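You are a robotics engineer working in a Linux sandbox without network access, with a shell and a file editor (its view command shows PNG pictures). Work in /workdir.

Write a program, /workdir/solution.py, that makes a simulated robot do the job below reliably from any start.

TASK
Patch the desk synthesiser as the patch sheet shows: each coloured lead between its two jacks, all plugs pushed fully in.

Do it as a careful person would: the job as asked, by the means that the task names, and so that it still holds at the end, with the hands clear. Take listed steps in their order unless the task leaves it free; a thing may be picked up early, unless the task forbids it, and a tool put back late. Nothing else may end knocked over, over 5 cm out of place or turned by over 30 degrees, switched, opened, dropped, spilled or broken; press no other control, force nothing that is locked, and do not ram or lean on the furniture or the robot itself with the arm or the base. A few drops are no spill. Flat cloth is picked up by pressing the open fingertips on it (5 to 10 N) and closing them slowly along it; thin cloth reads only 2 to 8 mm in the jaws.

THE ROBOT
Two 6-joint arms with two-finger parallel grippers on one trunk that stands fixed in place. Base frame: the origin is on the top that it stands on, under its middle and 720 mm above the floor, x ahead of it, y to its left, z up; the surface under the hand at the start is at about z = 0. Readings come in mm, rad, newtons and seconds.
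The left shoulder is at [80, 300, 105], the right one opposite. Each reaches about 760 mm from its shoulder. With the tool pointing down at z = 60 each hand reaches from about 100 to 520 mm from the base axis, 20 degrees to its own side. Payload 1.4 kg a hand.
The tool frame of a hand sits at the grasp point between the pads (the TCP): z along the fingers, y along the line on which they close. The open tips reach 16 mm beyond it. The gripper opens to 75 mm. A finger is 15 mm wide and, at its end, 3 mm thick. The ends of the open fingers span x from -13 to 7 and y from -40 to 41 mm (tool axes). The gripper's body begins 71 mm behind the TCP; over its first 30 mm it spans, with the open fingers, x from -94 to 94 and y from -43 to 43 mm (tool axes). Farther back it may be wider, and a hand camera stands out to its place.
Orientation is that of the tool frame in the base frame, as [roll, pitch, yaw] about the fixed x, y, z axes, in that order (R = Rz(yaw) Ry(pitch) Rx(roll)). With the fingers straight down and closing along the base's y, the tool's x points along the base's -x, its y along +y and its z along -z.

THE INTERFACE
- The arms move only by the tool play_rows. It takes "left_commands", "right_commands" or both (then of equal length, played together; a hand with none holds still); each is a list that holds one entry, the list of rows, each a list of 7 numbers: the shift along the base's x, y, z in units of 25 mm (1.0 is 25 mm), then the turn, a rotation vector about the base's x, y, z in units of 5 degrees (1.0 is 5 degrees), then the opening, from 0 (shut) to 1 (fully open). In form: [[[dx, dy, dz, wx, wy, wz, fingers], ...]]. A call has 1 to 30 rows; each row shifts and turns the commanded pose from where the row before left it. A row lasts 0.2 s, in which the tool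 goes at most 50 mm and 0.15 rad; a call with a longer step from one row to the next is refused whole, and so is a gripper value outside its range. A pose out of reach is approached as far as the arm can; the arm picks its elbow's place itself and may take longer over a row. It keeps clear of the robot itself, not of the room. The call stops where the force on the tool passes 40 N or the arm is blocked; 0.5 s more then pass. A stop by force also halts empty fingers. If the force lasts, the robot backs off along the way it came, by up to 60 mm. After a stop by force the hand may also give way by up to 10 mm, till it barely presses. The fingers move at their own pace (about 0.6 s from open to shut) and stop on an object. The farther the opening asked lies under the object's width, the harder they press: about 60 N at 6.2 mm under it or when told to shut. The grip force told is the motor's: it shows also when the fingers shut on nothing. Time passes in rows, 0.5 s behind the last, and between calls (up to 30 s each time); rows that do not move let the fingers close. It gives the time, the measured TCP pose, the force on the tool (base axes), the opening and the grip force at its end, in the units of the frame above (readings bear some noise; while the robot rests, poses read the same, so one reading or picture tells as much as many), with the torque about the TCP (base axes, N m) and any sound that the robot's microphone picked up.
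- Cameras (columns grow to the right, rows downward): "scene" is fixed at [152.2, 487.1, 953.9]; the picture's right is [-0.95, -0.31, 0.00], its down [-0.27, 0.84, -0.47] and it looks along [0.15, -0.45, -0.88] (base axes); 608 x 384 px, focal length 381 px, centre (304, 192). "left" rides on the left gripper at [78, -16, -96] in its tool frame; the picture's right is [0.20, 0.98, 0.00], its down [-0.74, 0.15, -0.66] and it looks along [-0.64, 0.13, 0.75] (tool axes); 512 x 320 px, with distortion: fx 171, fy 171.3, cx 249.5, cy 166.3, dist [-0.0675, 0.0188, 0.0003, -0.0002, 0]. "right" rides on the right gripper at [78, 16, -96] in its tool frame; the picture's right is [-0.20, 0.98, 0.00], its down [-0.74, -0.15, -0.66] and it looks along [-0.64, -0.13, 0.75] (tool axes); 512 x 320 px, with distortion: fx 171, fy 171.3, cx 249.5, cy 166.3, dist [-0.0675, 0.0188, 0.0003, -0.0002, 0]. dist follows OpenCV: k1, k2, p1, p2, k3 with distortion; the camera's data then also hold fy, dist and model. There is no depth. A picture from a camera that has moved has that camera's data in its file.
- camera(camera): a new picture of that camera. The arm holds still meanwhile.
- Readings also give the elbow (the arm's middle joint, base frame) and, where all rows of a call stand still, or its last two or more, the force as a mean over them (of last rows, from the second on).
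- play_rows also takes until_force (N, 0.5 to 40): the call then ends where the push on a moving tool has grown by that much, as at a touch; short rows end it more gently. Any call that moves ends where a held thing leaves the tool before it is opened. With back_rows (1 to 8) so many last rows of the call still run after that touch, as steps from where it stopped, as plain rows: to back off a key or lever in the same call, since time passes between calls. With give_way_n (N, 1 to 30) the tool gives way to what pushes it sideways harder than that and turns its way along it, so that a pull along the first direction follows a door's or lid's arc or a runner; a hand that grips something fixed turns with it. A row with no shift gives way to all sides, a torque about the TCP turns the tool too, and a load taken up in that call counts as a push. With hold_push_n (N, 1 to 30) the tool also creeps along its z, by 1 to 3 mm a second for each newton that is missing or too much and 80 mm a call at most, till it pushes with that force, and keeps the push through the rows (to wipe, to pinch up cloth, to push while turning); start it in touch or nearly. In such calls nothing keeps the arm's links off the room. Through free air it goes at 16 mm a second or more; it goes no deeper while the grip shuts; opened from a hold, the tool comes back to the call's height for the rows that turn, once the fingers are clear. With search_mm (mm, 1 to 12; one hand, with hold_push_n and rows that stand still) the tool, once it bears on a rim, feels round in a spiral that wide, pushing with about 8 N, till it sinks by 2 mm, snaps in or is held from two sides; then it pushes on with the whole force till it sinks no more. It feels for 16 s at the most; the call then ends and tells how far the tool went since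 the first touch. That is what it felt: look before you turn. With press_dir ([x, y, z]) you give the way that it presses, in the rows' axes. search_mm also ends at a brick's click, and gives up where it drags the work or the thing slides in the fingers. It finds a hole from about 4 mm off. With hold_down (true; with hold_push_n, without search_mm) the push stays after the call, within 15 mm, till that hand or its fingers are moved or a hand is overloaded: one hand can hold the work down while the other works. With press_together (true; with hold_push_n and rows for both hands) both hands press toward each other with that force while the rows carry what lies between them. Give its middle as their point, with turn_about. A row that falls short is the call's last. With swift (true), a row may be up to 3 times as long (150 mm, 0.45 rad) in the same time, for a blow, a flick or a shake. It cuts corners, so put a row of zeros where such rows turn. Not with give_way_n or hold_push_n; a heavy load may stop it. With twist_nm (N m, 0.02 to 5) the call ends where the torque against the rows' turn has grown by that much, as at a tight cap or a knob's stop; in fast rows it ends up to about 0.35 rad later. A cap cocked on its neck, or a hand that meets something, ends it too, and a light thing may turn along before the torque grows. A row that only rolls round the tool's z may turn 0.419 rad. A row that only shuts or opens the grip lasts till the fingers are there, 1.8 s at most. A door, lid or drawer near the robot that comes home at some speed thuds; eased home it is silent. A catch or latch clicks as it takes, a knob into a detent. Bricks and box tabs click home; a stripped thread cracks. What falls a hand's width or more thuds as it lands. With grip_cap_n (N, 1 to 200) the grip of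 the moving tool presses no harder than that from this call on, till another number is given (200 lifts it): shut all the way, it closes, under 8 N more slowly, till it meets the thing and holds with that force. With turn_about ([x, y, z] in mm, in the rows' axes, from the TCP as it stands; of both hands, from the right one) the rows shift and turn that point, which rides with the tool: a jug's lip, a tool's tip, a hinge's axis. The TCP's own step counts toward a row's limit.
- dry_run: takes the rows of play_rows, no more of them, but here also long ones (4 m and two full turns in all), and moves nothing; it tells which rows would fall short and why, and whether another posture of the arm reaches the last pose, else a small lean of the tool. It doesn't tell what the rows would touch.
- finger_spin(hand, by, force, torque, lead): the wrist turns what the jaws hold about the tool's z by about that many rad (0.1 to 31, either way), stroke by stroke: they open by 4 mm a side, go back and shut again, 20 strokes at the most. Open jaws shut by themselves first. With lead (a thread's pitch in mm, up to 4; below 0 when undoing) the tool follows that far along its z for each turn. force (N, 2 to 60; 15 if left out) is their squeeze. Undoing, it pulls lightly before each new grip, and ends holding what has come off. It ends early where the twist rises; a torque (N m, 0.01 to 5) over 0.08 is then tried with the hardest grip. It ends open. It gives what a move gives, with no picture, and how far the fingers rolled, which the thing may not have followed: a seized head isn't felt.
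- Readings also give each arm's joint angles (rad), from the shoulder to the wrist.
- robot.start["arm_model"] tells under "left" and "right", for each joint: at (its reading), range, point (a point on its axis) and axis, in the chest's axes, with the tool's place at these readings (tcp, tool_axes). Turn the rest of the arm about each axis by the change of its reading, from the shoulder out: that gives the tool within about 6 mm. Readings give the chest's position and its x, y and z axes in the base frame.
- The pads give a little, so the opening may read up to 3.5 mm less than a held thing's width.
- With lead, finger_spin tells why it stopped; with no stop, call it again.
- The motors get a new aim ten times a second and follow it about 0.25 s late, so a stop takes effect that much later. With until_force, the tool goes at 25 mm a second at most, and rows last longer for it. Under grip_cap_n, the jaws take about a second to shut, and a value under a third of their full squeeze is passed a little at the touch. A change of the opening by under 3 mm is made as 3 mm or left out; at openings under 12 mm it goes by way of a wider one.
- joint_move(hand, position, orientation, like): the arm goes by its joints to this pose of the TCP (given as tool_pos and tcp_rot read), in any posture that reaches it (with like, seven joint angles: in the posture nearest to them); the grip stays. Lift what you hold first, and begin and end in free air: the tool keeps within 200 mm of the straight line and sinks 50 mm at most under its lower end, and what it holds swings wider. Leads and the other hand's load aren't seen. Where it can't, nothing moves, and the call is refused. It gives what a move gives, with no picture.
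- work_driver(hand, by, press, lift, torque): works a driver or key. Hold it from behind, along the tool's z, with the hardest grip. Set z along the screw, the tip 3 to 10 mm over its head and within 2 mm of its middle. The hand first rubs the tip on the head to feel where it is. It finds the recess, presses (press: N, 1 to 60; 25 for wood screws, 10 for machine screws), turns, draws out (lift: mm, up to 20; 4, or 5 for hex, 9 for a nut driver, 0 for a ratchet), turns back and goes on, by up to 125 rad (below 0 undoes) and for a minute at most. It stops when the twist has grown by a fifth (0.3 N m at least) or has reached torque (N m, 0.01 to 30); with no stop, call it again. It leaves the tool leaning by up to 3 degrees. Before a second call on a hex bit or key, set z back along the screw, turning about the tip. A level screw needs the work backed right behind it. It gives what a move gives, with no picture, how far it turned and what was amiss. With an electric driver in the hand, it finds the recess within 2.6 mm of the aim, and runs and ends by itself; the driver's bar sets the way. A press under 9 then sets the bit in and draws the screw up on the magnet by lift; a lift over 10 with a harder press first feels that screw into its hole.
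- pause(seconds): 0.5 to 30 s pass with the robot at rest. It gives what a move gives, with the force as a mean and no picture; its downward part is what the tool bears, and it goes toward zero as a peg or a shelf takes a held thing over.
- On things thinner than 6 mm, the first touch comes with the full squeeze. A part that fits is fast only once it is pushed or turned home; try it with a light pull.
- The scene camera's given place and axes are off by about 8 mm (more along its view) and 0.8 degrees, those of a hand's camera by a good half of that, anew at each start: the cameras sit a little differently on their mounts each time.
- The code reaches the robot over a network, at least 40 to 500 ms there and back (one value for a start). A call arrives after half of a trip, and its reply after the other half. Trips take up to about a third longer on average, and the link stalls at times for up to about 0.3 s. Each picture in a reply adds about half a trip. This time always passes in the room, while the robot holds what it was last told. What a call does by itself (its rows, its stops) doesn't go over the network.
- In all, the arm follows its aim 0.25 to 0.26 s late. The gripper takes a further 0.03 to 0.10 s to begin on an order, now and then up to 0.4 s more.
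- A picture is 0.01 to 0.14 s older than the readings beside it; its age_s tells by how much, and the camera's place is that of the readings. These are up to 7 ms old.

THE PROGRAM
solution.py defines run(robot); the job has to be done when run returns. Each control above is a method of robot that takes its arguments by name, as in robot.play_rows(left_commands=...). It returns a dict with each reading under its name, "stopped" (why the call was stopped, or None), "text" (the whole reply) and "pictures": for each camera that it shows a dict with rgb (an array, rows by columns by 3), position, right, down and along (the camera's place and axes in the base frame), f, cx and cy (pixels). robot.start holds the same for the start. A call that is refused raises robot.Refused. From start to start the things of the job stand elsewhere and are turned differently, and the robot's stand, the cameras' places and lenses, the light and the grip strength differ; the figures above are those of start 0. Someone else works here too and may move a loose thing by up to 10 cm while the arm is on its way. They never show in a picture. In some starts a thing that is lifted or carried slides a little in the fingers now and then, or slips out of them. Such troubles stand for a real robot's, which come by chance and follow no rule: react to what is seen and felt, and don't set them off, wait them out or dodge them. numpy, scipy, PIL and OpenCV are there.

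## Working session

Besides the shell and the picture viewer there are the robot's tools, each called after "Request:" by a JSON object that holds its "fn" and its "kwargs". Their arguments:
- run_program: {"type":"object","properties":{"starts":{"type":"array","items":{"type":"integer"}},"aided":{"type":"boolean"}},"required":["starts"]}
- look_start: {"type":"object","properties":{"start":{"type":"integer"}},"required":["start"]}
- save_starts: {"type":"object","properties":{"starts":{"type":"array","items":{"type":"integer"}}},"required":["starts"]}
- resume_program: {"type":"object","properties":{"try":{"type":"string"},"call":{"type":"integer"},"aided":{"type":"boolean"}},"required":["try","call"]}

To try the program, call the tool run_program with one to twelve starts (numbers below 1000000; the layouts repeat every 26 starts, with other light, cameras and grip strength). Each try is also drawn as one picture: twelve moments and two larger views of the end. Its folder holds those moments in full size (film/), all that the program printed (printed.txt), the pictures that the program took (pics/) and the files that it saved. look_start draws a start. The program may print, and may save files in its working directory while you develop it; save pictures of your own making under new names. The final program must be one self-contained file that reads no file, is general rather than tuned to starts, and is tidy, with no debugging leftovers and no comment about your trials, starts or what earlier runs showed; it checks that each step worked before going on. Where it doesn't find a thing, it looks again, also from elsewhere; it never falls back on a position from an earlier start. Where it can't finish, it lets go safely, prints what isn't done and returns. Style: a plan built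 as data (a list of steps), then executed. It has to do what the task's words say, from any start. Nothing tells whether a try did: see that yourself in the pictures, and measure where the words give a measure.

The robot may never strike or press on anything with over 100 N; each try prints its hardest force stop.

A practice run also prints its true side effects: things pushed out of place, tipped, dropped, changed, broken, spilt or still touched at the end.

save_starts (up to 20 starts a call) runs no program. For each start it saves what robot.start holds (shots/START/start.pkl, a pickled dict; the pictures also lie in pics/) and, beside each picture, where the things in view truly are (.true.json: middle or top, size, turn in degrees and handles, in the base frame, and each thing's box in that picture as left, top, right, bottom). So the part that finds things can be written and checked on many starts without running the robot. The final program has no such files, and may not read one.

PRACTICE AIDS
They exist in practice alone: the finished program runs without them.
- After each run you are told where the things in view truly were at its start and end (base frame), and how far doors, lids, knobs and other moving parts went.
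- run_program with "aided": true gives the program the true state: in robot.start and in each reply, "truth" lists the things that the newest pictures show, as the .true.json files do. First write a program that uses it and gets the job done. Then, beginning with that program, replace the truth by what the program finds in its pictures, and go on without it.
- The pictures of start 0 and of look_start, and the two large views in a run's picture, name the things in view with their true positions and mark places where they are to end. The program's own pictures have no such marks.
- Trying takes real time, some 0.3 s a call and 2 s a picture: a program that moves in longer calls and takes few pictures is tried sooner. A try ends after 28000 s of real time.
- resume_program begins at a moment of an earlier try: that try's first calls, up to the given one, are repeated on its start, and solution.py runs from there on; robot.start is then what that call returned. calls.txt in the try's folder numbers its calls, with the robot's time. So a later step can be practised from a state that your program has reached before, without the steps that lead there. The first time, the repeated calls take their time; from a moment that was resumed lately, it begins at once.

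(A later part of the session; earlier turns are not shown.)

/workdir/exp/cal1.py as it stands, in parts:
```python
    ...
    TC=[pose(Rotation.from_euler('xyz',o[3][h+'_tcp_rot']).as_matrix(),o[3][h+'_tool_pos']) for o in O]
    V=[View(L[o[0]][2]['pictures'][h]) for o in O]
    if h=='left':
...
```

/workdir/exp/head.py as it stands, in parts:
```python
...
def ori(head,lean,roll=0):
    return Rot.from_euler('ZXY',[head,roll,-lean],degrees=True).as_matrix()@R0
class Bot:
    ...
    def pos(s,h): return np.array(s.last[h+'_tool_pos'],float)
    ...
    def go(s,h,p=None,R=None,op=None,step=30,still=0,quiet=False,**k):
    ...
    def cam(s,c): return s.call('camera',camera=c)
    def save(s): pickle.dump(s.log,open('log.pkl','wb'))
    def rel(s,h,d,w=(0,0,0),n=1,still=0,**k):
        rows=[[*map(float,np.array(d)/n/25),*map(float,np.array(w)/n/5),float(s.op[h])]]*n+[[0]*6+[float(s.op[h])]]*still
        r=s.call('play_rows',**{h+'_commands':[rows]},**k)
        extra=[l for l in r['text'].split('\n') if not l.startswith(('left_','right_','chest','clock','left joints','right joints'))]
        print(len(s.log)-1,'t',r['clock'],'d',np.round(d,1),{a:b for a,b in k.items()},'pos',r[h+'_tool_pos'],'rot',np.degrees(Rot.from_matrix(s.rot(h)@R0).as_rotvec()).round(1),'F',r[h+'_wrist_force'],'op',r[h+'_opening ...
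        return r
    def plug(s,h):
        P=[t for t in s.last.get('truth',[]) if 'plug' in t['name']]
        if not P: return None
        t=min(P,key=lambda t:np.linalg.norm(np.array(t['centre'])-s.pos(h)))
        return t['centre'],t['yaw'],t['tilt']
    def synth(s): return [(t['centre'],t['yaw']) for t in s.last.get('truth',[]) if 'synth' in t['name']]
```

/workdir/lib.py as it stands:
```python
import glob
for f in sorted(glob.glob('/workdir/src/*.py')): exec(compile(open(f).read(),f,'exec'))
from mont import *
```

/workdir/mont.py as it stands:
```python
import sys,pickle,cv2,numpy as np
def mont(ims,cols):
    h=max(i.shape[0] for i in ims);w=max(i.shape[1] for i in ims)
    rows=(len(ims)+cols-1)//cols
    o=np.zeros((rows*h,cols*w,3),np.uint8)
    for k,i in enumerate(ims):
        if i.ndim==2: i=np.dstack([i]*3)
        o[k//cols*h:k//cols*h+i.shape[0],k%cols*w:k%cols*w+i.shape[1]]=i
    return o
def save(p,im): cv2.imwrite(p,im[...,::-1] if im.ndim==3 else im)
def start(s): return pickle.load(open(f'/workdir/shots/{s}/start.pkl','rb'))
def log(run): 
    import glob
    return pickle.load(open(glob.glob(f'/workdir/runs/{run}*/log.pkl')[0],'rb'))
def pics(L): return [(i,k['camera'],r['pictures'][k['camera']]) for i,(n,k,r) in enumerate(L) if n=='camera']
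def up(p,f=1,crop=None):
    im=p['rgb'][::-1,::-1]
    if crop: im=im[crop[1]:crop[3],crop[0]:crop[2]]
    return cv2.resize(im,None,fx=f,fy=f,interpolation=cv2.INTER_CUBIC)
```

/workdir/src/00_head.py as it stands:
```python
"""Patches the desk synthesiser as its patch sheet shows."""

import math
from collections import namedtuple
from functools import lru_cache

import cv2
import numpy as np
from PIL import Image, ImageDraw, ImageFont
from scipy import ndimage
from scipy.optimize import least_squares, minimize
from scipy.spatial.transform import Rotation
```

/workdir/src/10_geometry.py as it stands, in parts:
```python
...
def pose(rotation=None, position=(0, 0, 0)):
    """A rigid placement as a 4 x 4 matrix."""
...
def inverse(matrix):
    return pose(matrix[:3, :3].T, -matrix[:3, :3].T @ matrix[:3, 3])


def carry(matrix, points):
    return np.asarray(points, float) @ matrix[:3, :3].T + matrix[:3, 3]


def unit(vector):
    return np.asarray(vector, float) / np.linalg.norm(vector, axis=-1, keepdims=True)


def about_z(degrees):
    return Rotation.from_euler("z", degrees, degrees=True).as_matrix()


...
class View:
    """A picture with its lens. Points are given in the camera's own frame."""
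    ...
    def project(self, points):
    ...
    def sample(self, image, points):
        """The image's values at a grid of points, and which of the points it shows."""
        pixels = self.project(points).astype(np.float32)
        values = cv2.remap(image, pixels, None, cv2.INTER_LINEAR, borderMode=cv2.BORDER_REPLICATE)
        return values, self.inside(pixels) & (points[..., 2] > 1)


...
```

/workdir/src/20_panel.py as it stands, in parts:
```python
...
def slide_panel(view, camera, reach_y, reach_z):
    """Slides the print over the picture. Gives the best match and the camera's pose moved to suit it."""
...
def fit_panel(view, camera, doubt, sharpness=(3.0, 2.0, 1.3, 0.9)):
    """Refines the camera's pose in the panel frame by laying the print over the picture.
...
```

Request:
{"fn": "resume_program", "kwargs": {"try": "007_start2", "call": 32, "aided": true}}

```text
start 2: the program ran to its end; ended at 50 s after 19 calls; force stops 0; side effects: sy blue lead b is still touched; sy case is still touched; picture: runs/008_start2/film.png
truly, at the start (base frame, mm): red patch lead middle [403.0, 439.0, 3.0]; red plug middle [526.0, 451.0, 6.0], turned -94.0 degrees; red plug middle [523.0, 411.0, 6.0], turned -94.0 degrees; yellow patch lead middle [379.0, -274.0, 3.0]; yellow plug middle [499.0, -249.0, 6.0], turned -85.0 degrees; yellow plug middle [503.0, -289.0, 6.0], turned -85.0 degrees; blue patch lead middle [202.0, 351.0, 3.0]; blue plug middle [326.0, 354.0, 6.0], turned -98.0 degrees; blue plug middle [321.0, 314.0, 6.0], turned -98.0 degrees; green patch lead middle [215.0, -324.0, 3.0]; green plug middle [338.0, -306.0, 6.0], turned -91.0 degrees; green plug middle [337.0, -347.0, 6.0], turned -91.0 degrees; orange patch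 lead middle [357.0, -356.0, 3.0]; orange plug middle [477.0, -389.0, 6.0], turned -114.0 degrees; orange plug middle [460.0, -425.0, 6.0], turned -114.0 degrees; desk synthesiser middle [452.0, 38.0, 36.0], turned -91.0 degrees
truly, at the end (base frame, mm): red patch lead middle [403.0, 439.0, 3.0]; red plug middle [526.0, 451.0, 6.0], turned -94.0 degrees; red plug middle [523.0, 411.0, 6.0], turned -94.0 degrees; yellow patch lead middle [379.0, -274.0, 3.0]; yellow plug middle [499.0, -249.0, 6.0], turned -85.0 degrees; yellow plug middle [503.0, -289.0, 6.0], turned -85.0 degrees; blue patch lead middle [238.0, 205.0, 9.0]; blue plug middle [322.0, 348.0, 6.0], turned -43.0 degrees; blue plug middle [359.0, 118.0, 27.0], turned -92.0 degrees; green patch lead middle [215.0, -324.0, 3.0]; green plug middle [338.0, -306.0, 6.0], turned -91.0 degrees; green plug middle [337.0, -347.0, 6.0], turned -91.0 degrees; orange patch lead middle [357.0, -356.0, 3.0]; orange plug middle [477.0, -389.0, 6.0], turned -114.0 degrees; orange plug middle [460.0, -425.0, 6.0], turned -114.0 degrees; desk synthesiser middle [452.0, 38.0, 36.0], turned -91.0 degrees
2 t 35.8 d [2 0 0] {} pos [355.0, 124.6, 36.3] rot [  0.6 -19.7   1.2] F [0.0, -0.5, 0.4] op 10.6 ([353.0, 119.0, 28.0], -91.0, 89) []
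3 t 36.7 d [2 0 0] {} pos [356.8, 122.9, 36.9] rot [  0.5 -19.9   1.1] F [-1.3, 0.5, -0.8] op 10.6 ([355.0, 118.0, 29.0], -91.0, 90) []
4 t 37.6 d [2 0 0] {} pos [358.2, 122.8, 36.9] rot [  0.5 -19.9   1.2] F [-1.3, 0.8, -1.2] op 10.6 ([356.0, 117.0, 29.0], -91.0, 90) []
5 t 38.5 d [2 0 0] {} pos [360.1, 122.7, 36.7] rot [  0.5 -19.9   1.1] F [-1.9, 1.6, -0.1] op 10.6 ([358.0, 117.0, 29.0], -91.0, 90) []
6 t 39.4 d [2 0 0] {} pos [362.0, 123.1, 36.6] rot [  0.6 -19.9   1.1] F [-0.2, -0.3, -0.1] op 10.6 ([360.0, 117.0, 28.0], -91.0, 90) []
7 t 40.4 d [2 0 0] {} pos [362.3, 123.2, 37.0] rot [  0.6 -19.5   0.9] F [-1.9, 0.1, -0.7] op 10.6 ([360.0, 117.0, 29.0], -91.0, 89) []
8 t 41.3 d [2 0 0] {} pos [362.5, 123.2, 37.1] rot [  0.7 -19.1   0.8] F [-2.9, 1.7, -0.5] op 10.6 ([360.0, 117.0, 29.0], -91.0, 89) []
9 t 42.2 d [2 0 0] {} pos [362.6, 123.4, 35.7] rot [  0.6 -18.8   0.7] F [-3.3, -0.2, -0.3] op 10.6 ([360.0, 117.0, 27.0], -91.0, 88) []
11 t 43.4 d [3 0 0] {} pos [362.8, 123.5, 35.8] rot [  0.7 -18.2   0.6] F [-3.7, 0.1, 0.0] op 10.6 ([360.0, 118.0, 27.0], -91.0, 88) []
12 t 44.3 d [3 0 0] {} pos [363.4, 123.5, 34.2] rot [  0.7 -17.5   0.4] F [-3.8, 0.6, -0.5] op 10.6 ([360.0, 118.0, 26.0], -91.0, 87) []
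13 t 45.3 d [3 0 0] {} pos [363.5, 123.4, 34.6] rot [  0.7 -17.    0.3] F [-3.8, 0.1, 0.7] op 10.6 ([360.0, 118.0, 26.0], -91.0, 87) []
14 t 46.1 d [3 0 0] {} pos [363.8, 123.5, 34.6] rot [  0.8 -16.3   0.1] F [-6.2, 2.5, -0.8] op 10.6 ([360.0, 118.0, 26.0], -92.0, 86) []
15 t 47.0 d [3 0 0] {} pos [363.6, 123.7, 35.0] rot [  0.7 -15.7   0.1] F [-6.9, 0.4, -0.1] op 10.6 ([360.0, 118.0, 26.0], -92.0, 85) []
16 t 47.9 d [3 0 0] {} pos [363.5, 123.7, 35.2] rot [  0.9 -15.3   0. ] F [-7.1, -0.7, 1.0] op 10.6 ([360.0, 118.0, 26.0], -92.0, 85) []
17 t 48.8 d [3 0 0] {} pos [363.4, 123.8, 35.6] rot [  0.7 -14.5  -0.1] F [-7.8, 0.2, 1.8] op 10.6 ([359.0, 118.0, 27.0], -92.0, 84) []
18 t 49.8 d [3 0 0] {} pos [363.3, 123.8, 35.9] rot [  1.  -13.9  -0.1] F [-8.5, -1.0, 3.4] op 10.6 ([359.0, 118.0, 27.0], -92.0, 83) []
[([452.0, 38.0, 36.0], -91.0)]
```

```bash
cd /workdir; cat > exp/kin.py <<'E'
IDX=[0,1,3,4,5,6]
def fk(m,q):
    T=pose(None,(0,0,105)); P=[];A=[]
    for i,k in enumerate(IDX):
        p=np.array(m['point'][k]);a=unit(m['axis'][k])
        P.append(carry(T,p));A.append(T[:3,:3]@a)
        R=cv2.Rodrigues(a*(q[i]-m['at'][k]))[0]; T=T@pose(R,p-R@p)
    return T@pose(Rotation.from_matrix(np.array(m['tool_axes']).T).as_matrix(),m['tcp']),np.array(P),np.array(A)
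def jac(m,q):
    T,P,A=fk(m,q); return np.vstack([np.cross(A,T[:3,3]-P).T,A.T])
def ik(m,T,q):
    q=q.copy()
    for i in range(20):
        C=fk(m,q)[0]; q+=np.linalg.solve(jac(m,q),np.r_[T[:3,3]-C[:3,3],Rotation.from_matrix(T[:3,:3]@C[:3,:3].T).as_rotvec()])
    return q
E
cat > exp/stiff.py <<'E'
import sys; sys.path.insert(0,'/workdir')
from lib import *
exec(open('exp/kin.py').read())
np.set_printoptions(linewidth=200,suppress=True)
m=start(2)['arm_model']['left']; h='left'
L=log('008'); q0=np.array(L[0][2][h+'_joint angles'])[IDX]; C=fk(m,q0)[0]
for n,k,r in L[1:]:
    if n!='play_rows': continue
    C=pose(None,np.sum(k['left_commands'][0],0)[:3]*25)@C
    q=np.array(r[h+'_joint angles'])[IDX]; dq=ik(m,C,q)-q
    tau=jac(m,q).T@np.r_[np.array(r[h+'_wrist_force'])/1000,r[h+'_moment']]
    print(dq.round(3),tau.round(2),r[h+'_moment'])
for n,k,r in log('007')[8:12]:
    if n!='play_rows': continue
    q=np.array(r[h+'_joint angles'])[IDX]
    print(q,(jac(m,q).T@np.r_[np.array(r[h+'_wrist_force'])/1000,r[h+'_moment']]).round(2),r[h+'_moment'])
P=pics(log('008'))+pics(log('007'))[3:5]
save('tmp/a.png',mont([up(p,5,(215,110,290,215)) for i,c,p in P],5))
E
python3 exp/stiff.py
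```

```text
[-0.     0.006 -0.007  0.001 -0.001 -0.003] [ 0.1  -0.14 -0.19 -0.07 -0.01  0.06] [0.04, -0.02, 0.05]
[-0.005  0.008 -0.006 -0.001 -0.002 -0.008] [ 0.05  0.34  0.65  0.34 -0.04  0.01] [-0.01, -0.01, 0.03]
[-0.007  0.009 -0.008  0.    -0.003 -0.009] [-0.02  0.5   0.82  0.41 -0.01 -0.03] [0.0, 0.0, 0.01]
[-0.007  0.008 -0.008  0.001 -0.004 -0.009] [-0.19  0.23  0.85  0.62  0.06 -0.03] [0.0, 0.03, 0.05]
[-0.006  0.009 -0.009 -0.    -0.005 -0.008] [ 0.12  0.04  0.04  0.02 -0.04  0.02] [0.02, 0.0, 0.01]
[-0.007  0.008 -0.006 -0.009 -0.    -0.008] [ 0.29  0.26  0.65  0.35 -0.11  0.02] [-0.01, -0.09, 0.02]
[-0.01   0.008 -0.005 -0.017  0.001 -0.009] [ 0.01  0.35  1.18  0.79  0.05 -0.1 ] [0.03, -0.07, -0.01]
[-0.01   0.009 -0.01  -0.016  0.004 -0.009] [ 0.58  0.24  0.92  0.62 -0.27  0.06] [0.0, -0.05, 0.06]
[-0.01   0.011 -0.013 -0.024  0.01  -0.01 ] [ 0.59  0.22  1.04  0.78 -0.26  0.01] [0.03, -0.02, 0.03]
[-0.012  0.008 -0.015 -0.032  0.016 -0.009] [ 0.48  0.4   1.27  0.86 -0.19 -0.03] [0.03, -0.04, 0.01]
[-0.014  0.01  -0.014 -0.042  0.019 -0.011] [ 0.63 -0.02  0.87  0.76 -0.29  0.  ] [0.0, -0.03, 0.01]
[-0.015  0.008 -0.012 -0.056  0.025 -0.01 ] [ 0.29  0.68  2.3   1.57 -0.09 -0.07] [0.03, -0.08, 0.05]
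[-0.017  0.013 -0.015 -0.064  0.029 -0.012] [ 1.07  0.24  1.78  1.27 -0.4   0.02] [-0.01, -0.26, 0.03]
[-0.02   0.017 -0.019 -0.072  0.031 -0.014] [ 1.41 -0.14  1.39  1.18 -0.56  0.08] [0.01, -0.25, 0.05]
[-0.021  0.017 -0.017 -0.086  0.04  -0.013] [ 1.26 -0.38  1.48  1.38 -0.47  0.05] [0.0, -0.3, 0.06]
[-0.023  0.018 -0.017 -0.098  0.039 -0.017] [ 1.73 -0.92  1.07  1.36 -0.64  0.1 ] [0.04, -0.34, 0.07]
[0.532 0.386 1.663 0.97  1.702 0.527] [ 1.44 -0.61  1.63  1.86 -0.68  0.05] [-0.04, -0.1, 0.07]
[0.518 0.464 1.543 1.094 1.667 0.508] [ 3.03 -0.56  4.01  4.04 -1.25  0.02] [-0.01, -0.37, 0.06]
```

View /workdir/tmp/a.png

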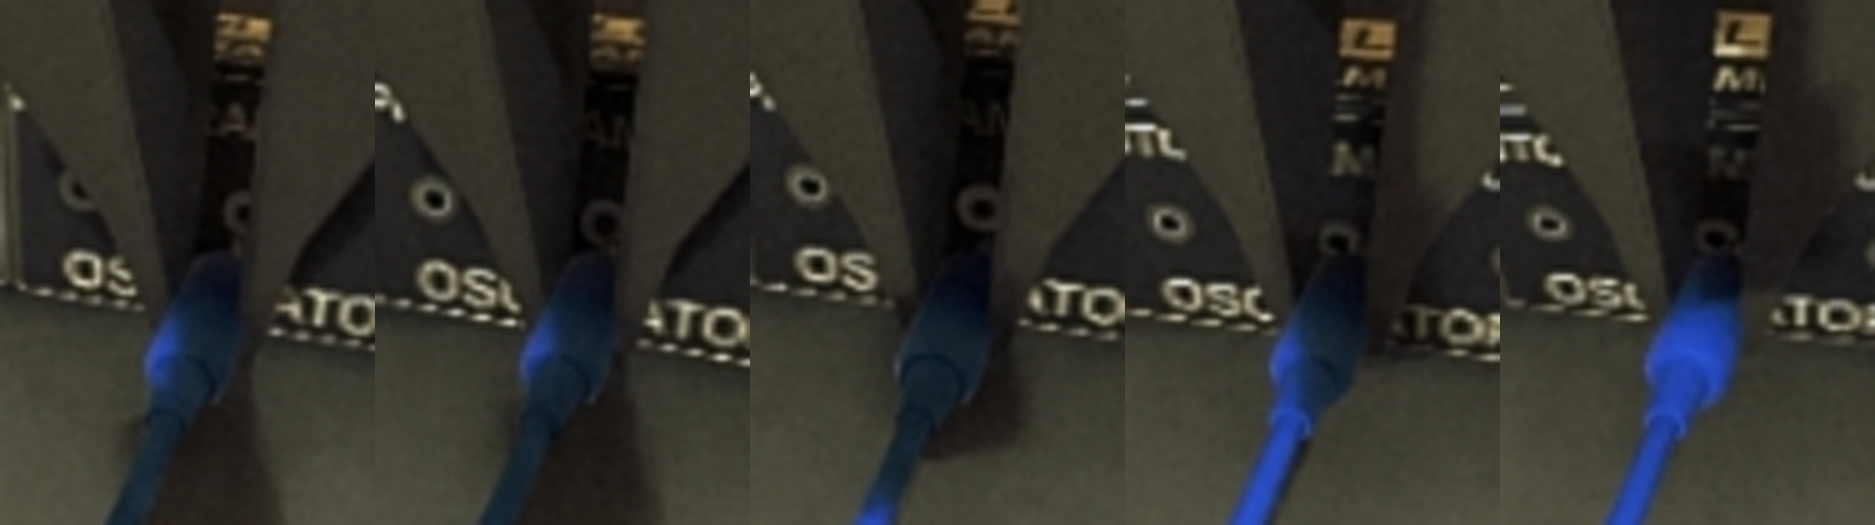

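```bash
cd /workdir; cat > exp/plugdim.py <<'E'
import sys; sys.path.insert(0,'/workdir')
from lib import *
np.set_printoptions(linewidth=200,suppress=True,precision=1)
def reg(p,S):
    v=View(p); cam=inverse(S)@v.told
    best=max((slide_panel(v,pose(None,cam[:3,3]+[dx,0,0])@pose(Rotation.from_euler('zx',[ya,ro],degrees=True).as_matrix()@cam[:3,:3]),24,20) for dx in (-8,0,8) for ya in (-3,0,3) for ro in (-2,0,2)),key=lambda x:x[0])
    return v,fit_panel(v,best[1],(10,.08))
if __name__=='__main__':
    S=pose(about_z(-1),(452,38,0))@pose(None,(-66,0,0))
    P=pics(log('005')); out=[]
    for k,c,hd in ((0,(321,314,6),-8),(0,(326,354,6),-8),(8,(321,314,6),-8),(14,(330,83,30),-3),(4,(499,-249,6),5)):
        v,f=reg(P[k][2],S); C=S@f.camera; print(f.support,C[:3,3])
        a=about_z(hd)[:,0]; s=unit(np.array(c)-C[:3,3]); n=unit(np.cross(a,s)); n*=np.sign(n[2]); print(np.degrees(np.arccos(a@s)),n)
        x,y=np.meshgrid(np.arange(-45,40,.1),np.arange(16,-16,-.1))
        o,_=v.sample(v.rgb,carry(inverse(C),np.array(c)+x[...,None]*a+y[...,None]*n))
        for t in range(-40,40,5): cv2.line(o,(t*10+450,0),(t*10+450,20 if t%10 else 40),(255,255,255))
        cv2.circle(o,(450,160),3,(255,0,0),-1)
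        out.append(o)
    save('tmp/a.png',mont(out,2))
E
python3 exp/plugdim.py
```

```text
0.7696264386177063 [201.8 140.9 123.6]
67.02944279805672 [0.1 0.5 0.8]
0.7696264386177063 [201.8 140.9 123.6]
70.01866136143431 [0.1 0.5 0.9]
0.55577552318573 [216.2 314.  113.5]
46.28895236141233 [0.1 1.  0.1]
0.4732867181301117 [ 311.9 -135.7  126. ]
88.40512538586701 [0.  0.4 0.9]
0.9560779333114624 [230.1 -79.4  77.3]
39.0239830118208 [ 0.  -0.3  0.9]
```

View /workdir/tmp/a.png

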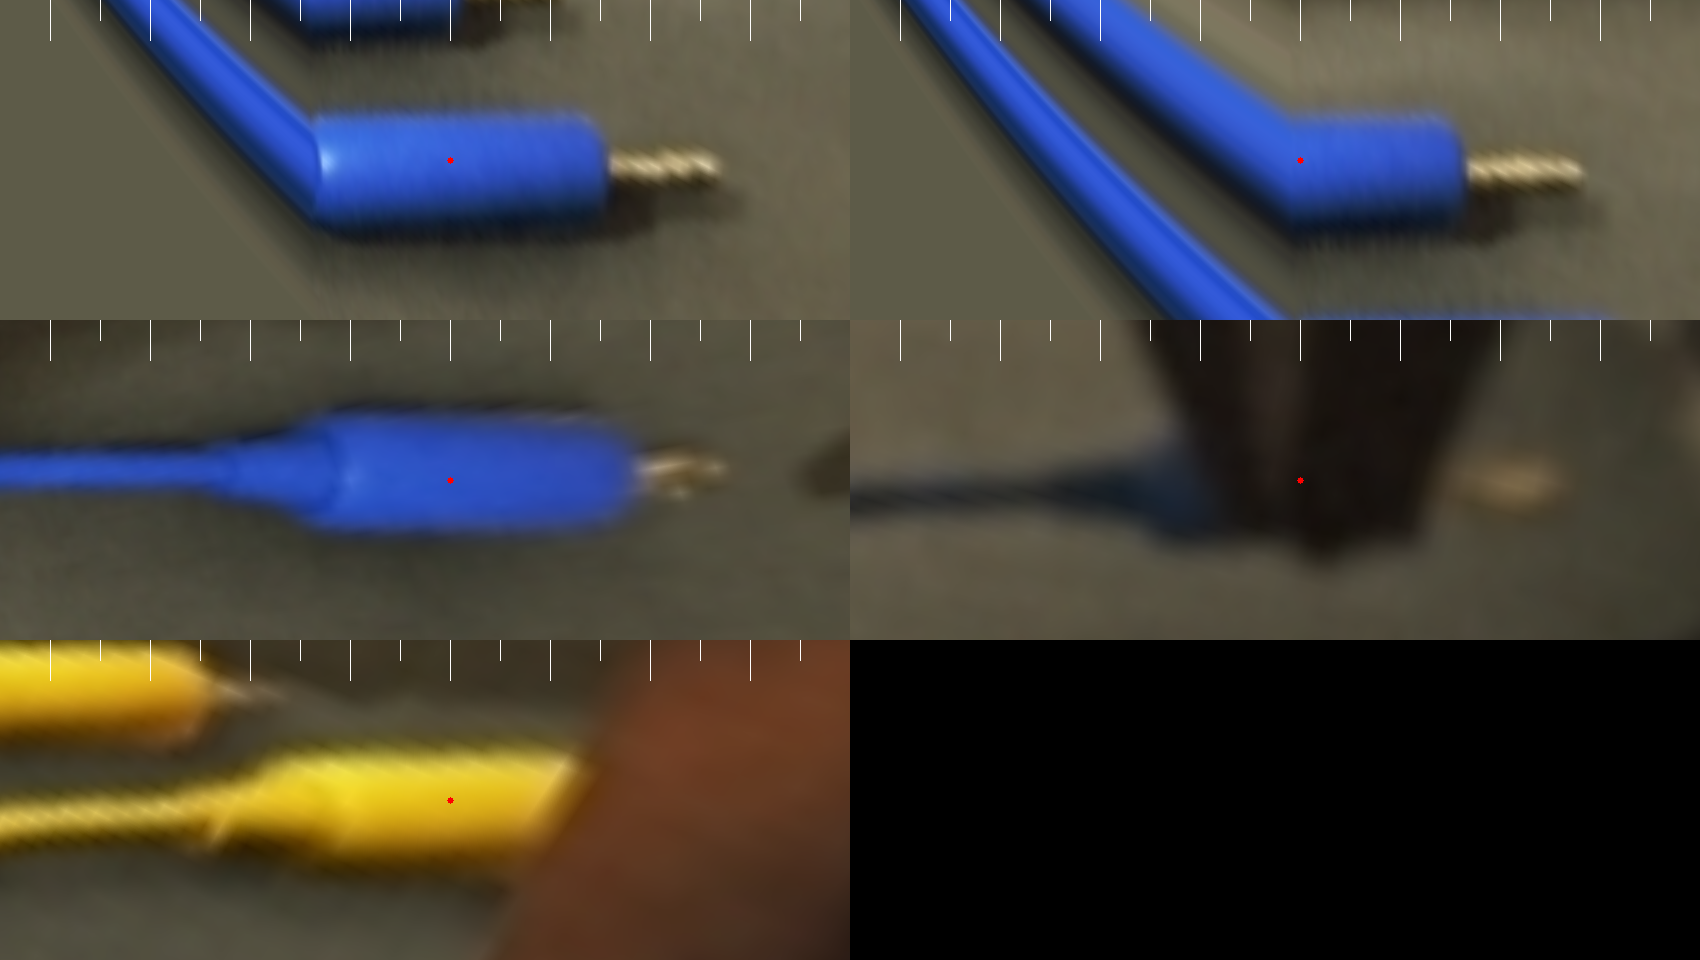

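```bash
cd /workdir; cat > exp/ov.py <<'E'
import sys; sys.path.insert(0,'/workdir'); sys.path.insert(0,'/workdir/exp')
from plugdim import *
def draw_plug(o,v,C,c,a,crop,F,col=(255,255,0)):
    n=unit(np.cross(a,(0,0,1))); m=np.cross(a,n); t=np.linspace(0,6.283,24)
    for x,r in ((25.5,1.2),(14.5,5),(-13,6),(-25,2.5)):
        uv=v.project(carry(inverse(C),c+x*a+r*(np.cos(t)[:,None]*n+np.sin(t)[:,None]*m)))
        uv=((v.size-1-uv)-crop[:2]+.5)*F-.5
        cv2.polylines(o,[np.round(uv*16).astype('i4')],True,col,1,cv2.LINE_AA,4)
if __name__=='__main__':
  S=pose(about_z(-1),(452,38,0))@pose(None,(-66,0,0)); out=[]
  for run,ks in (('008',(0,1,2)),('007',(3,))):
    L=log(run); P=pics(L)
    for k in ks:
        i,h,p=P[k]; v,f=reg(p,S); C=S@f.camera
        t=min([t for t in L[i][2]['truth'] if 'plug' in t['name']],key=lambda t:abs(t['centre'][1]-119))
        a=Rotation.from_euler('ZY',[t['yaw']+90,90-t['tilt']],degrees=True).as_matrix()[:,0]
        crop=np.array((225,130,280,205)); o=up(p,8,tuple(crop)); o=(255*(o/255.)**.5).astype('u1')
        draw_plug(o,v,C,np.array(t['centre']),a,crop,8); out.append(o); print(t['centre'],carry(inverse(C),t['centre']),f.support,C[:3,3])
  save('tmp/a.png',mont(out,4))
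E
python3 exp/ov.py
```

```text
[353.0, 119.0, 28.0] [  3.2 -14.4 127.5] 0.6546762585639954 [246.5 103.4  98.1]
[360.0, 117.0, 27.0] [  3.  -14.8 127.8] 0.6551055312156677 [254.6 102.2  99.3]
[359.0, 118.0, 27.0] [  3.3 -14.4 127.5] 0.6533036828041077 [260.1 104.3 107.7]
[360.0, 115.0, 35.0] [  4.1 -15.3 127.5] 0.6708994507789612 [268.3  96.4 123. ]
```

View /workdir/tmp/a.png

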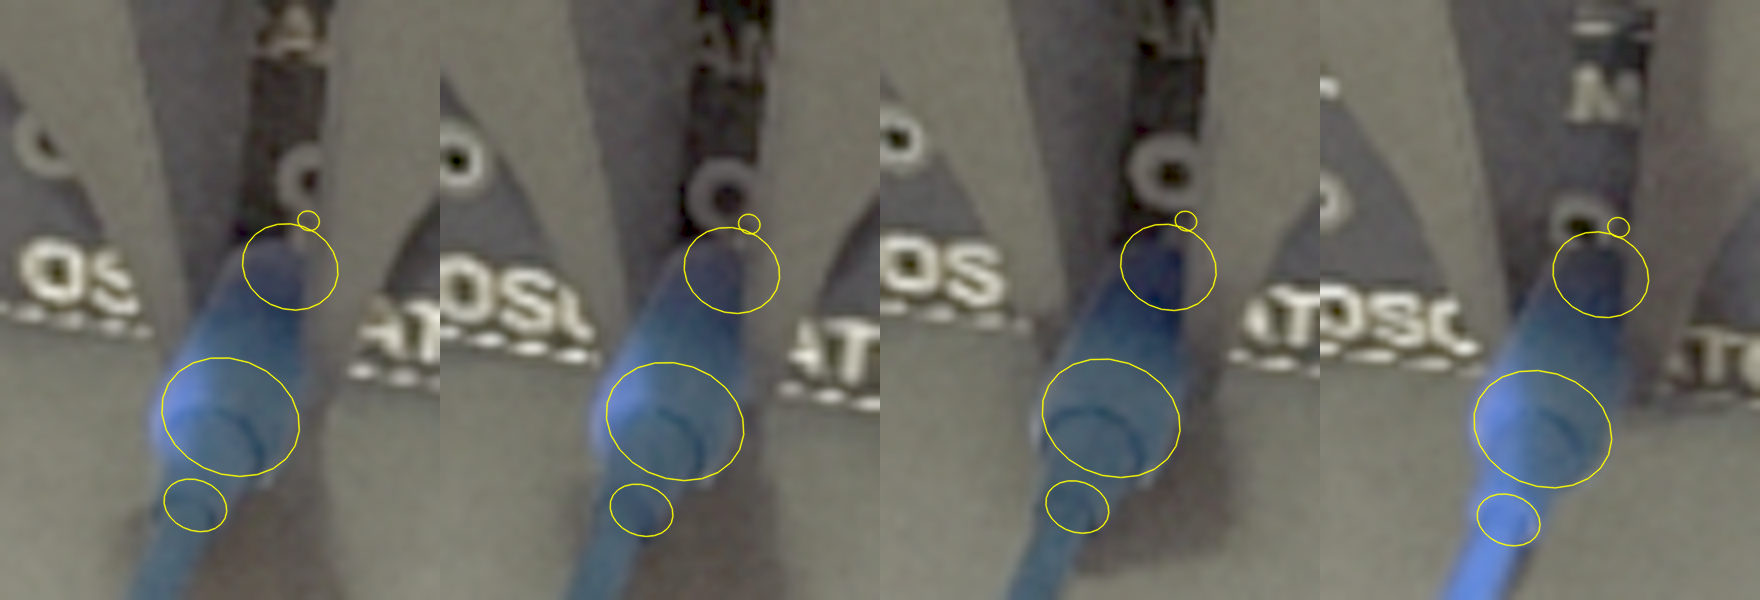

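```bash
cd /workdir; cat > exp/fing.py <<'E'
import sys; sys.path.insert(0,'/workdir')
from lib import *
out=[]
L=log('006_start13'); P=pics(L)
for k in (14,31):
    i,h,p=P[k]; r=L[i-1][2]; v=View(p)
    T=pose(Rotation.from_euler('xyz',r[h+'_tcp_rot']).as_matrix(),r[h+'_tool_pos']); M=inverse(T)@v.told
    M[:3,3]+=M[:3,:3]@{'left':[2.9,4.4,-1.2],'right':[2.8,-2.6,2.5]}[h]
    for y in (37.5,-37.5):
        x,z=np.meshgrid(np.arange(50,-50,-.25),np.arange(-90,30,.25))
        o,_=v.sample(v.rgb,carry(inverse(M),np.stack([x,x*0+y,z],-1))); o=(255*(o/255.)**.5).astype('u1')
        for t in range(0,400,40): cv2.line(o,(t,0),(t,480),(255,0,0) if t==200 else (0,200,200))
        for t in range(0,480,40): cv2.line(o,(0,t),(400,t),(255,0,0) if t==360 else (0,200,200))
        out.append(o)
a=mont(out,4)
b=mont([up(P[k][2],1.55,(90,0,430,200)) for k in (14,16,31)],3)
save('tmp/a.png',mont([a,b],1)[:480+315])
E
python3 exp/fing.py
```

```text
(no output)
```

View /workdir/tmp/a.png

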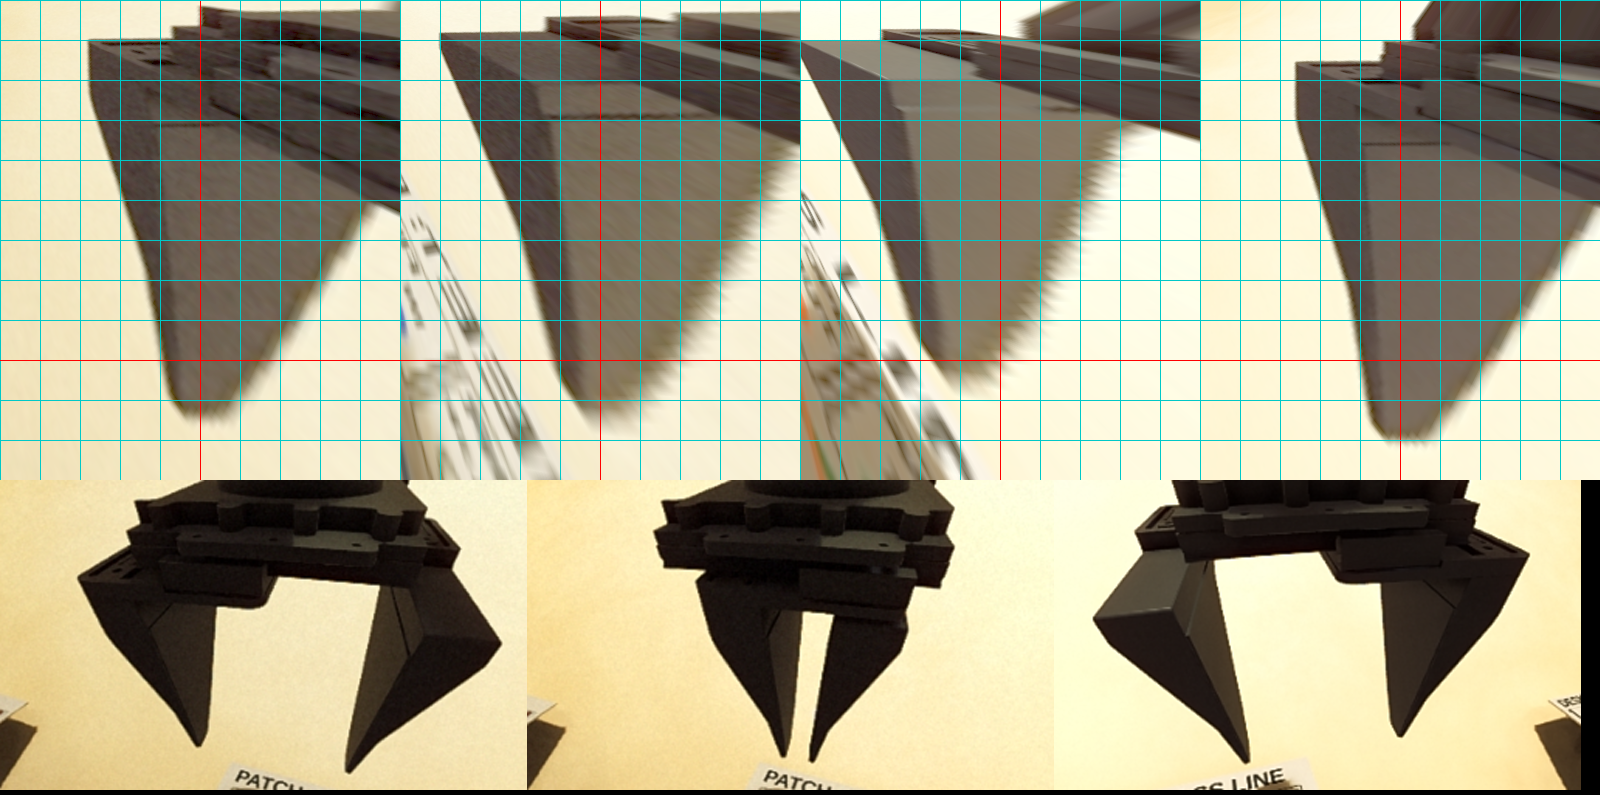

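```bash
cd /workdir; cat > exp/push.py <<'E'
KP=np.array([80,80,80,10,10,10.])*1000
def joints(b,h): return np.array(b.last[h+'_joint angles'])[IDX]
def push(b,h,m,axis,forces,tipoff,lead=1.):
    q=joints(b,h); T0=fk(m,q)[0]; C=T0.copy()
    for F in forces:
        q=joints(b,h); T=fk(m,q)[0]
        tip0=carry(T0,tipoff); s=(carry(T,tipoff)-tip0)@axis
        D=pose(None,axis*(s+lead))@T0; qd=ik(m,D,q)
        tau=jac(m,qd).T@np.r_[F*axis,np.cross(D[:3,:3]@tipoff,F*axis)]
        N=fk(m,qd+tau/KP)[0]
        print('F',F,'s %.1f'%s,end=' ')
        w=np.degrees(Rotation.from_matrix(N[:3,:3]@C[:3,:3].T).as_rotvec())
        b.rel(h,N[:3,3]-C[:3,3],w,n=max(2,int(np.linalg.norm(w)/4)+1)); C=N
    return T0,C
E
cat src/00_head.py src/10_geometry.py exp/head.py exp/kin.py exp/push.py > solution.py; cat >> solution.py <<'E'
def run(robot):
    b=Bot(robot); h='left'; m=robot.start['arm_model'][h]
    try:
        b.go('left',[313,315,60],ori(-8,28),op=30); 
        b.go('left',[312,314,9],ori(-8,28),op=30,step=8); b.cam('left')
        b.go('left',op=0,still=2); b.cam('left')
        b.go('left',b.pos('left')+[0,0,60]); b.cam('left')
        b.go('left',[330,120,50],ori(-1,28)); b.cam(h)
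        for i in range(5):
            c,yaw,tilt=b.plug(h)
            b.rel(h,np.array([387.4-26-6,118.5,29.7])-c,(0,0,-91-yaw if i==0 else 0),n=2)
        b.cam(h)
        for i in range(5): b.rel(h,(2,0,0))
        b.cam(h)
        push(b,h,m,np.array([1,-.017,0]),[2,4,6,8,10,12,14,16],np.array([-22,0,22.]))
        b.cam(h); print(b.synth())
    finally:
        b.save()
E
```

```text
(no output)
```

Request:
{"fn": "run_program", "kwargs": {"starts": [2], "aided": true}}

```text
start 2: the program ran to its end; ended at 30 s after 30 calls; force stops 0; side effects: sy blue lead b is still touched; picture: runs/009_start2/film.png
truly, at the start (base frame, mm): red patch lead middle [403.0, 439.0, 3.0]; red plug middle [526.0, 451.0, 6.0], turned -94.0 degrees; red plug middle [523.0, 411.0, 6.0], turned -94.0 degrees; yellow patch lead middle [379.0, -274.0, 3.0]; yellow plug middle [499.0, -249.0, 6.0], turned -85.0 degrees; yellow plug middle [503.0, -289.0, 6.0], turned -85.0 degrees; blue patch lead middle [202.0, 351.0, 3.0]; blue plug middle [326.0, 354.0, 6.0], turned -98.0 degrees; blue plug middle [321.0, 314.0, 6.0], turned -98.0 degrees; green patch lead middle [215.0, -324.0, 3.0]; green plug middle [338.0, -306.0, 6.0], turned -91.0 degrees; green plug middle [337.0, -347.0, 6.0], turned -91.0 degrees; orange patch lead middle [357.0, -356.0, 3.0]; orange plug middle [477.0, -389.0, 6.0], turned -114.0 degrees; orange plug middle [460.0, -425.0, 6.0], turned -114.0 degrees; desk synthesiser middle [452.0, 38.0, 36.0], turned -91.0 degrees
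truly, at the end (base frame, mm): red patch lead middle [403.0, 439.0, 3.0]; red plug middle [526.0, 451.0, 6.0], turned -94.0 degrees; red plug middle [523.0, 411.0, 6.0], turned -94.0 degrees; yellow patch lead middle [379.0, -274.0, 3.0]; yellow plug middle [499.0, -249.0, 6.0], turned -85.0 degrees; yellow plug middle [503.0, -289.0, 6.0], turned -85.0 degrees; blue patch lead middle [249.0, 208.0, 9.0]; blue plug middle [328.0, 354.0, 6.0], turned -45.0 degrees; blue plug middle [374.0, 119.0, 31.0], turned -92.0 degrees; green patch lead middle [215.0, -324.0, 3.0]; green plug middle [338.0, -306.0, 6.0], turned -91.0 degrees; green plug middle [337.0, -347.0, 6.0], turned -91.0 degrees; orange patch lead middle [357.0, -356.0, 3.0]; orange plug middle [477.0, -389.0, 6.0], turned -114.0 degrees; orange plug middle [460.0, -425.0, 6.0], turned -114.0 degrees; desk synthesiser middle [452.0, 38.0, 36.0], turned -91.0 degrees
 0.5 -27.8   0.7] F [-1.1, -0.3, -0.6] op 10.6 ([355.0, 118.0, 29.0], -91.0, 89) []
12 t 13.2 d [0.4 0.5 0.7] {} pos [352.2, 124.3, 37.2] rot [  0.4 -27.9   0.8] F [-1.2, 0.2, -0.6] op 10.6 ([356.0, 118.0, 30.0], -91.0, 89) []
13 t 14.3 d [-0.6  0.5 -0.3] {} pos [352.2, 124.3, 37.3] rot [  0.4 -27.9   0.8] F [0.2, 0.6, -0.6] op 10.6 ([356.0, 118.0, 30.0], -91.0, 89) []
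14 t 15.3 d [-0.6  0.5 -0.3] {} pos [352.2, 124.3, 37.3] rot [  0.4 -27.9   0.8] F [0.0, 0.0, -0.2] op 10.6 ([356.0, 118.0, 30.0], -91.0, 89) []
16 t 16.5 d [2 0 0] {} pos [353.5, 125.5, 37.4] rot [  0.4 -27.9   0.8] F [-0.2, 0.0, -0.1] op 10.6 ([357.0, 119.0, 30.0], -91.0, 89) []
17 t 17.4 d [2 0 0] {} pos [355.5, 125.2, 37.6] rot [  0.4 -27.9   0.8] F [-1.1, 1.3, -0.2] op 10.6 ([359.0, 119.0, 30.0], -91.0, 90) []
18 t 18.3 d [2 0 0] {} pos [356.9, 125.5, 37.4] rot [  0.4 -27.9   0.8] F [-2.1, 0.6, -1.1] op 10.6 ([361.0, 119.0, 30.0], -91.0, 90) []
19 t 19.2 d [2 0 0] {} pos [357.8, 125.2, 37.6] rot [  0.4 -27.8   0.8] F [-3.9, 1.2, 0.5] op 10.6 ([362.0, 119.0, 30.0], -91.0, 89) []
20 t 20.1 d [2 0 0] {} pos [358.0, 125.3, 37.9] rot [  0.4 -27.4   0.6] F [-2.8, 1.6, 1.7] op 10.6 ([362.0, 119.0, 30.0], -91.0, 89) []
F 2 s 0.0 22 t 21.5 d [13.2 -2.9  5.7] {} pos [359.9, 125.3, 38.0] rot [  0.4 -27.6   0.8] F [-5.5, 0.5, -0.5] op 10.6 ([363.0, 119.0, 30.0], -91.0, 89) []
F 4 s 1.3 23 t 22.6 d [13.4 -2.7  6.4] {} pos [361.6, 125.0, 38.2] rot [  0.3 -27.6   0.6] F [-6.0, 1.4, 0.5] op 10.6 ([365.0, 119.0, 30.0], -92.0, 89) []
F 6 s 3.6 24 t 23.8 d [14.2 -2.4  7. ] {} pos [365.3, 124.5, 38.1] rot [  0.2 -28.    0.9] F [-6.8, -0.5, 1.4] op 10.6 ([368.0, 119.0, 30.0], -91.0, 89) []
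F 8 s 7.2 25 t 24.9 d [15.5 -2.   7.7] {} pos [367.0, 124.3, 38.5] rot [  0.4 -27.7   0.7] F [-12.7, 1.2, 1.9] op 10.6 ([369.0, 119.0, 30.0], -92.0, 89) []
F 10 s 9.4 26 t 26.1 d [13.6 -1.7  8.3] {} pos [367.5, 124.4, 38.8] rot [  0.2 -27.6   0.7] F [-13.3, 2.1, -0.4] op 10.6 ([370.0, 119.0, 31.0], -92.0, 89) []
F 12 s 9.6 27 t 27.2 d [11.3 -1.5  8.7] {} pos [372.2, 124.0, 38.6] rot [  0.2 -28.    0.9] F [-12.4, -1.2, 3.3] op 10.6 ([374.0, 119.0, 30.0], -92.0, 89) ['heard: snap']
F 14 s 14.6 28 t 28.3 d [16.  -0.9  9.6] {} pos [372.9, 123.8, 39.2] rot [  0.4 -27.3   0.9] F [-15.4, -1.3, 2.6] op 10.6 ([374.0, 119.0, 31.0], -92.0, 88) []
F 16 s 14.7 29 t 29.5 d [10.5 -0.8  9.8] {} pos [373.3, 123.6, 39.3] rot [  0.4 -27.3   1. ] F [-23.8, 3.3, 0.0] op 10.6 ([374.0, 119.0, 31.0], -92.0, 88) []
[([452.0, 38.0, 36.0], -91.0)]
```

```bash
cd /workdir; cat > exp/col.py <<'E'
import sys,json; sys.path.insert(0,'/workdir')
from lib import *
print([k for k in log('009')[27][2].keys() if 'left' not in k and 'right' not in k], log('009')[27][2].get('heard'))
C={'red':(255,0,0),'orange':(255,140,0),'yellow':(200,200,0),'green':(0,170,0),'blue':(0,0,255)}
im=np.full((700,1800,3),255,'u1'); rows={c:[] for c in C}; desk=[]
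def plot(o,x,y,c): cv2.circle(im,(int(o+x),int(y)),3,c,-1)
for s in range(30):
    d=start(s)
    for h in ('left','right'):
        rgb=d['pictures'][h]['rgb'].astype('f4')
        for t in json.load(open(f'shots/{s}/pics/000_{h}.true.json'))['things']:
            if 'plug' not in t['name'] or 'box' not in t: continue
            l,tp,r,b=t['box']
            if l<6 or tp<6 or r>505 or b>313: continue
            px=rgb[tp:b,l:r].reshape(-1,3); ch=px.max(1)-px.min(1); sat=ch/(px.max(1)+10)
            sel=px[sat>=np.quantile(sat,.8)]
            if np.quantile(sat,.8)<.35: continue
            col=np.median(sel,0); ar=rgb[tp-5:b+5,l-5:r+5].reshape(-1,3); sa=np.ptp(ar,axis=1)/(ar.max(1)+10); dk=np.median(ar[sa<np.median(sa)],0)
            c=t['name'].split()[0]; rows[c].append((s,h[0],*col.astype(int),*dk.astype(int)))
            for o,v in ((0,col),(900,col/dk*60)):
                hsv=cv2.cvtColor(np.float32([[v/255]]),cv2.COLOR_RGB2HSV)[0,0]
                plot(o,((hsv[0]+30)%360)*3,690-min(680,v.max()*2.2),C[c])
for o in (0,900):
  for hdeg in range(-20,260,10): cv2.line(im,(o+(hdeg+30)*3,690),(o+(hdeg+30)*3,0),(220,220,220)); cv2.putText(im,str(hdeg),(o+(hdeg+30)*3-10,698),0,.3,(0,0,0))
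save('tmp/a.png',im)
for c in rows:
    R=sorted(rows[c],key=lambda r:max(r[2:5])); print(c,len(R),*[' '.join(map(str,r))+';' for r in R[:3]+R[len(R)//2:len(R)//2+1]+R[-2:]])
E
python3 exp/col.py
```

```text
['stopped', 'text', 'clock', 'chest position', 'chest axes', 'heard', 'truth', 'pictures'] snap
red 50 17 l 67 30 26 43 38 36; 15 l 106 25 19 43 38 31; 26 l 117 27 19 57 48 36; 26 l 212 45 34 86 77 64; 24 l 250 59 44 113 102 84; 29 l 250 57 45 103 95 84;
orange 53 24 r 86 43 26 40 32 27; 5 r 110 42 18 34 28 26; 7 r 113 36 10 33 26 21; 16 r 231 85 26 101 92 75; 28 r 253 109 37 100 92 77; 20 r 255 117 39 97 87 69;
yellow 49 9 r 119 74 11 69 67 59; 17 r 123 75 17 44 37 32; 9 r 125 79 13 51 46 35; 24 r 224 176 33 98 89 74; 28 r 255 251 45 99 93 79; 28 r 255 251 45 100 93 79;
green 50 0 r 25 45 21 34 29 24; 17 r 50 48 12 54 53 44; 26 r 32 53 21 43 36 28; 19 r 57 117 45 61 55 41; 24 r 64 170 53 86 79 65; 10 r 178 160 47 84 77 64;
blue 46 2 l 38 50 56 46 40 32; 24 l 49 60 67 54 48 42; 10 l 54 55 76 76 69 63; 25 l 54 90 203 85 80 71; 17 l 60 101 242 98 97 97; 24 l 70 108 243 97 90 81;
```

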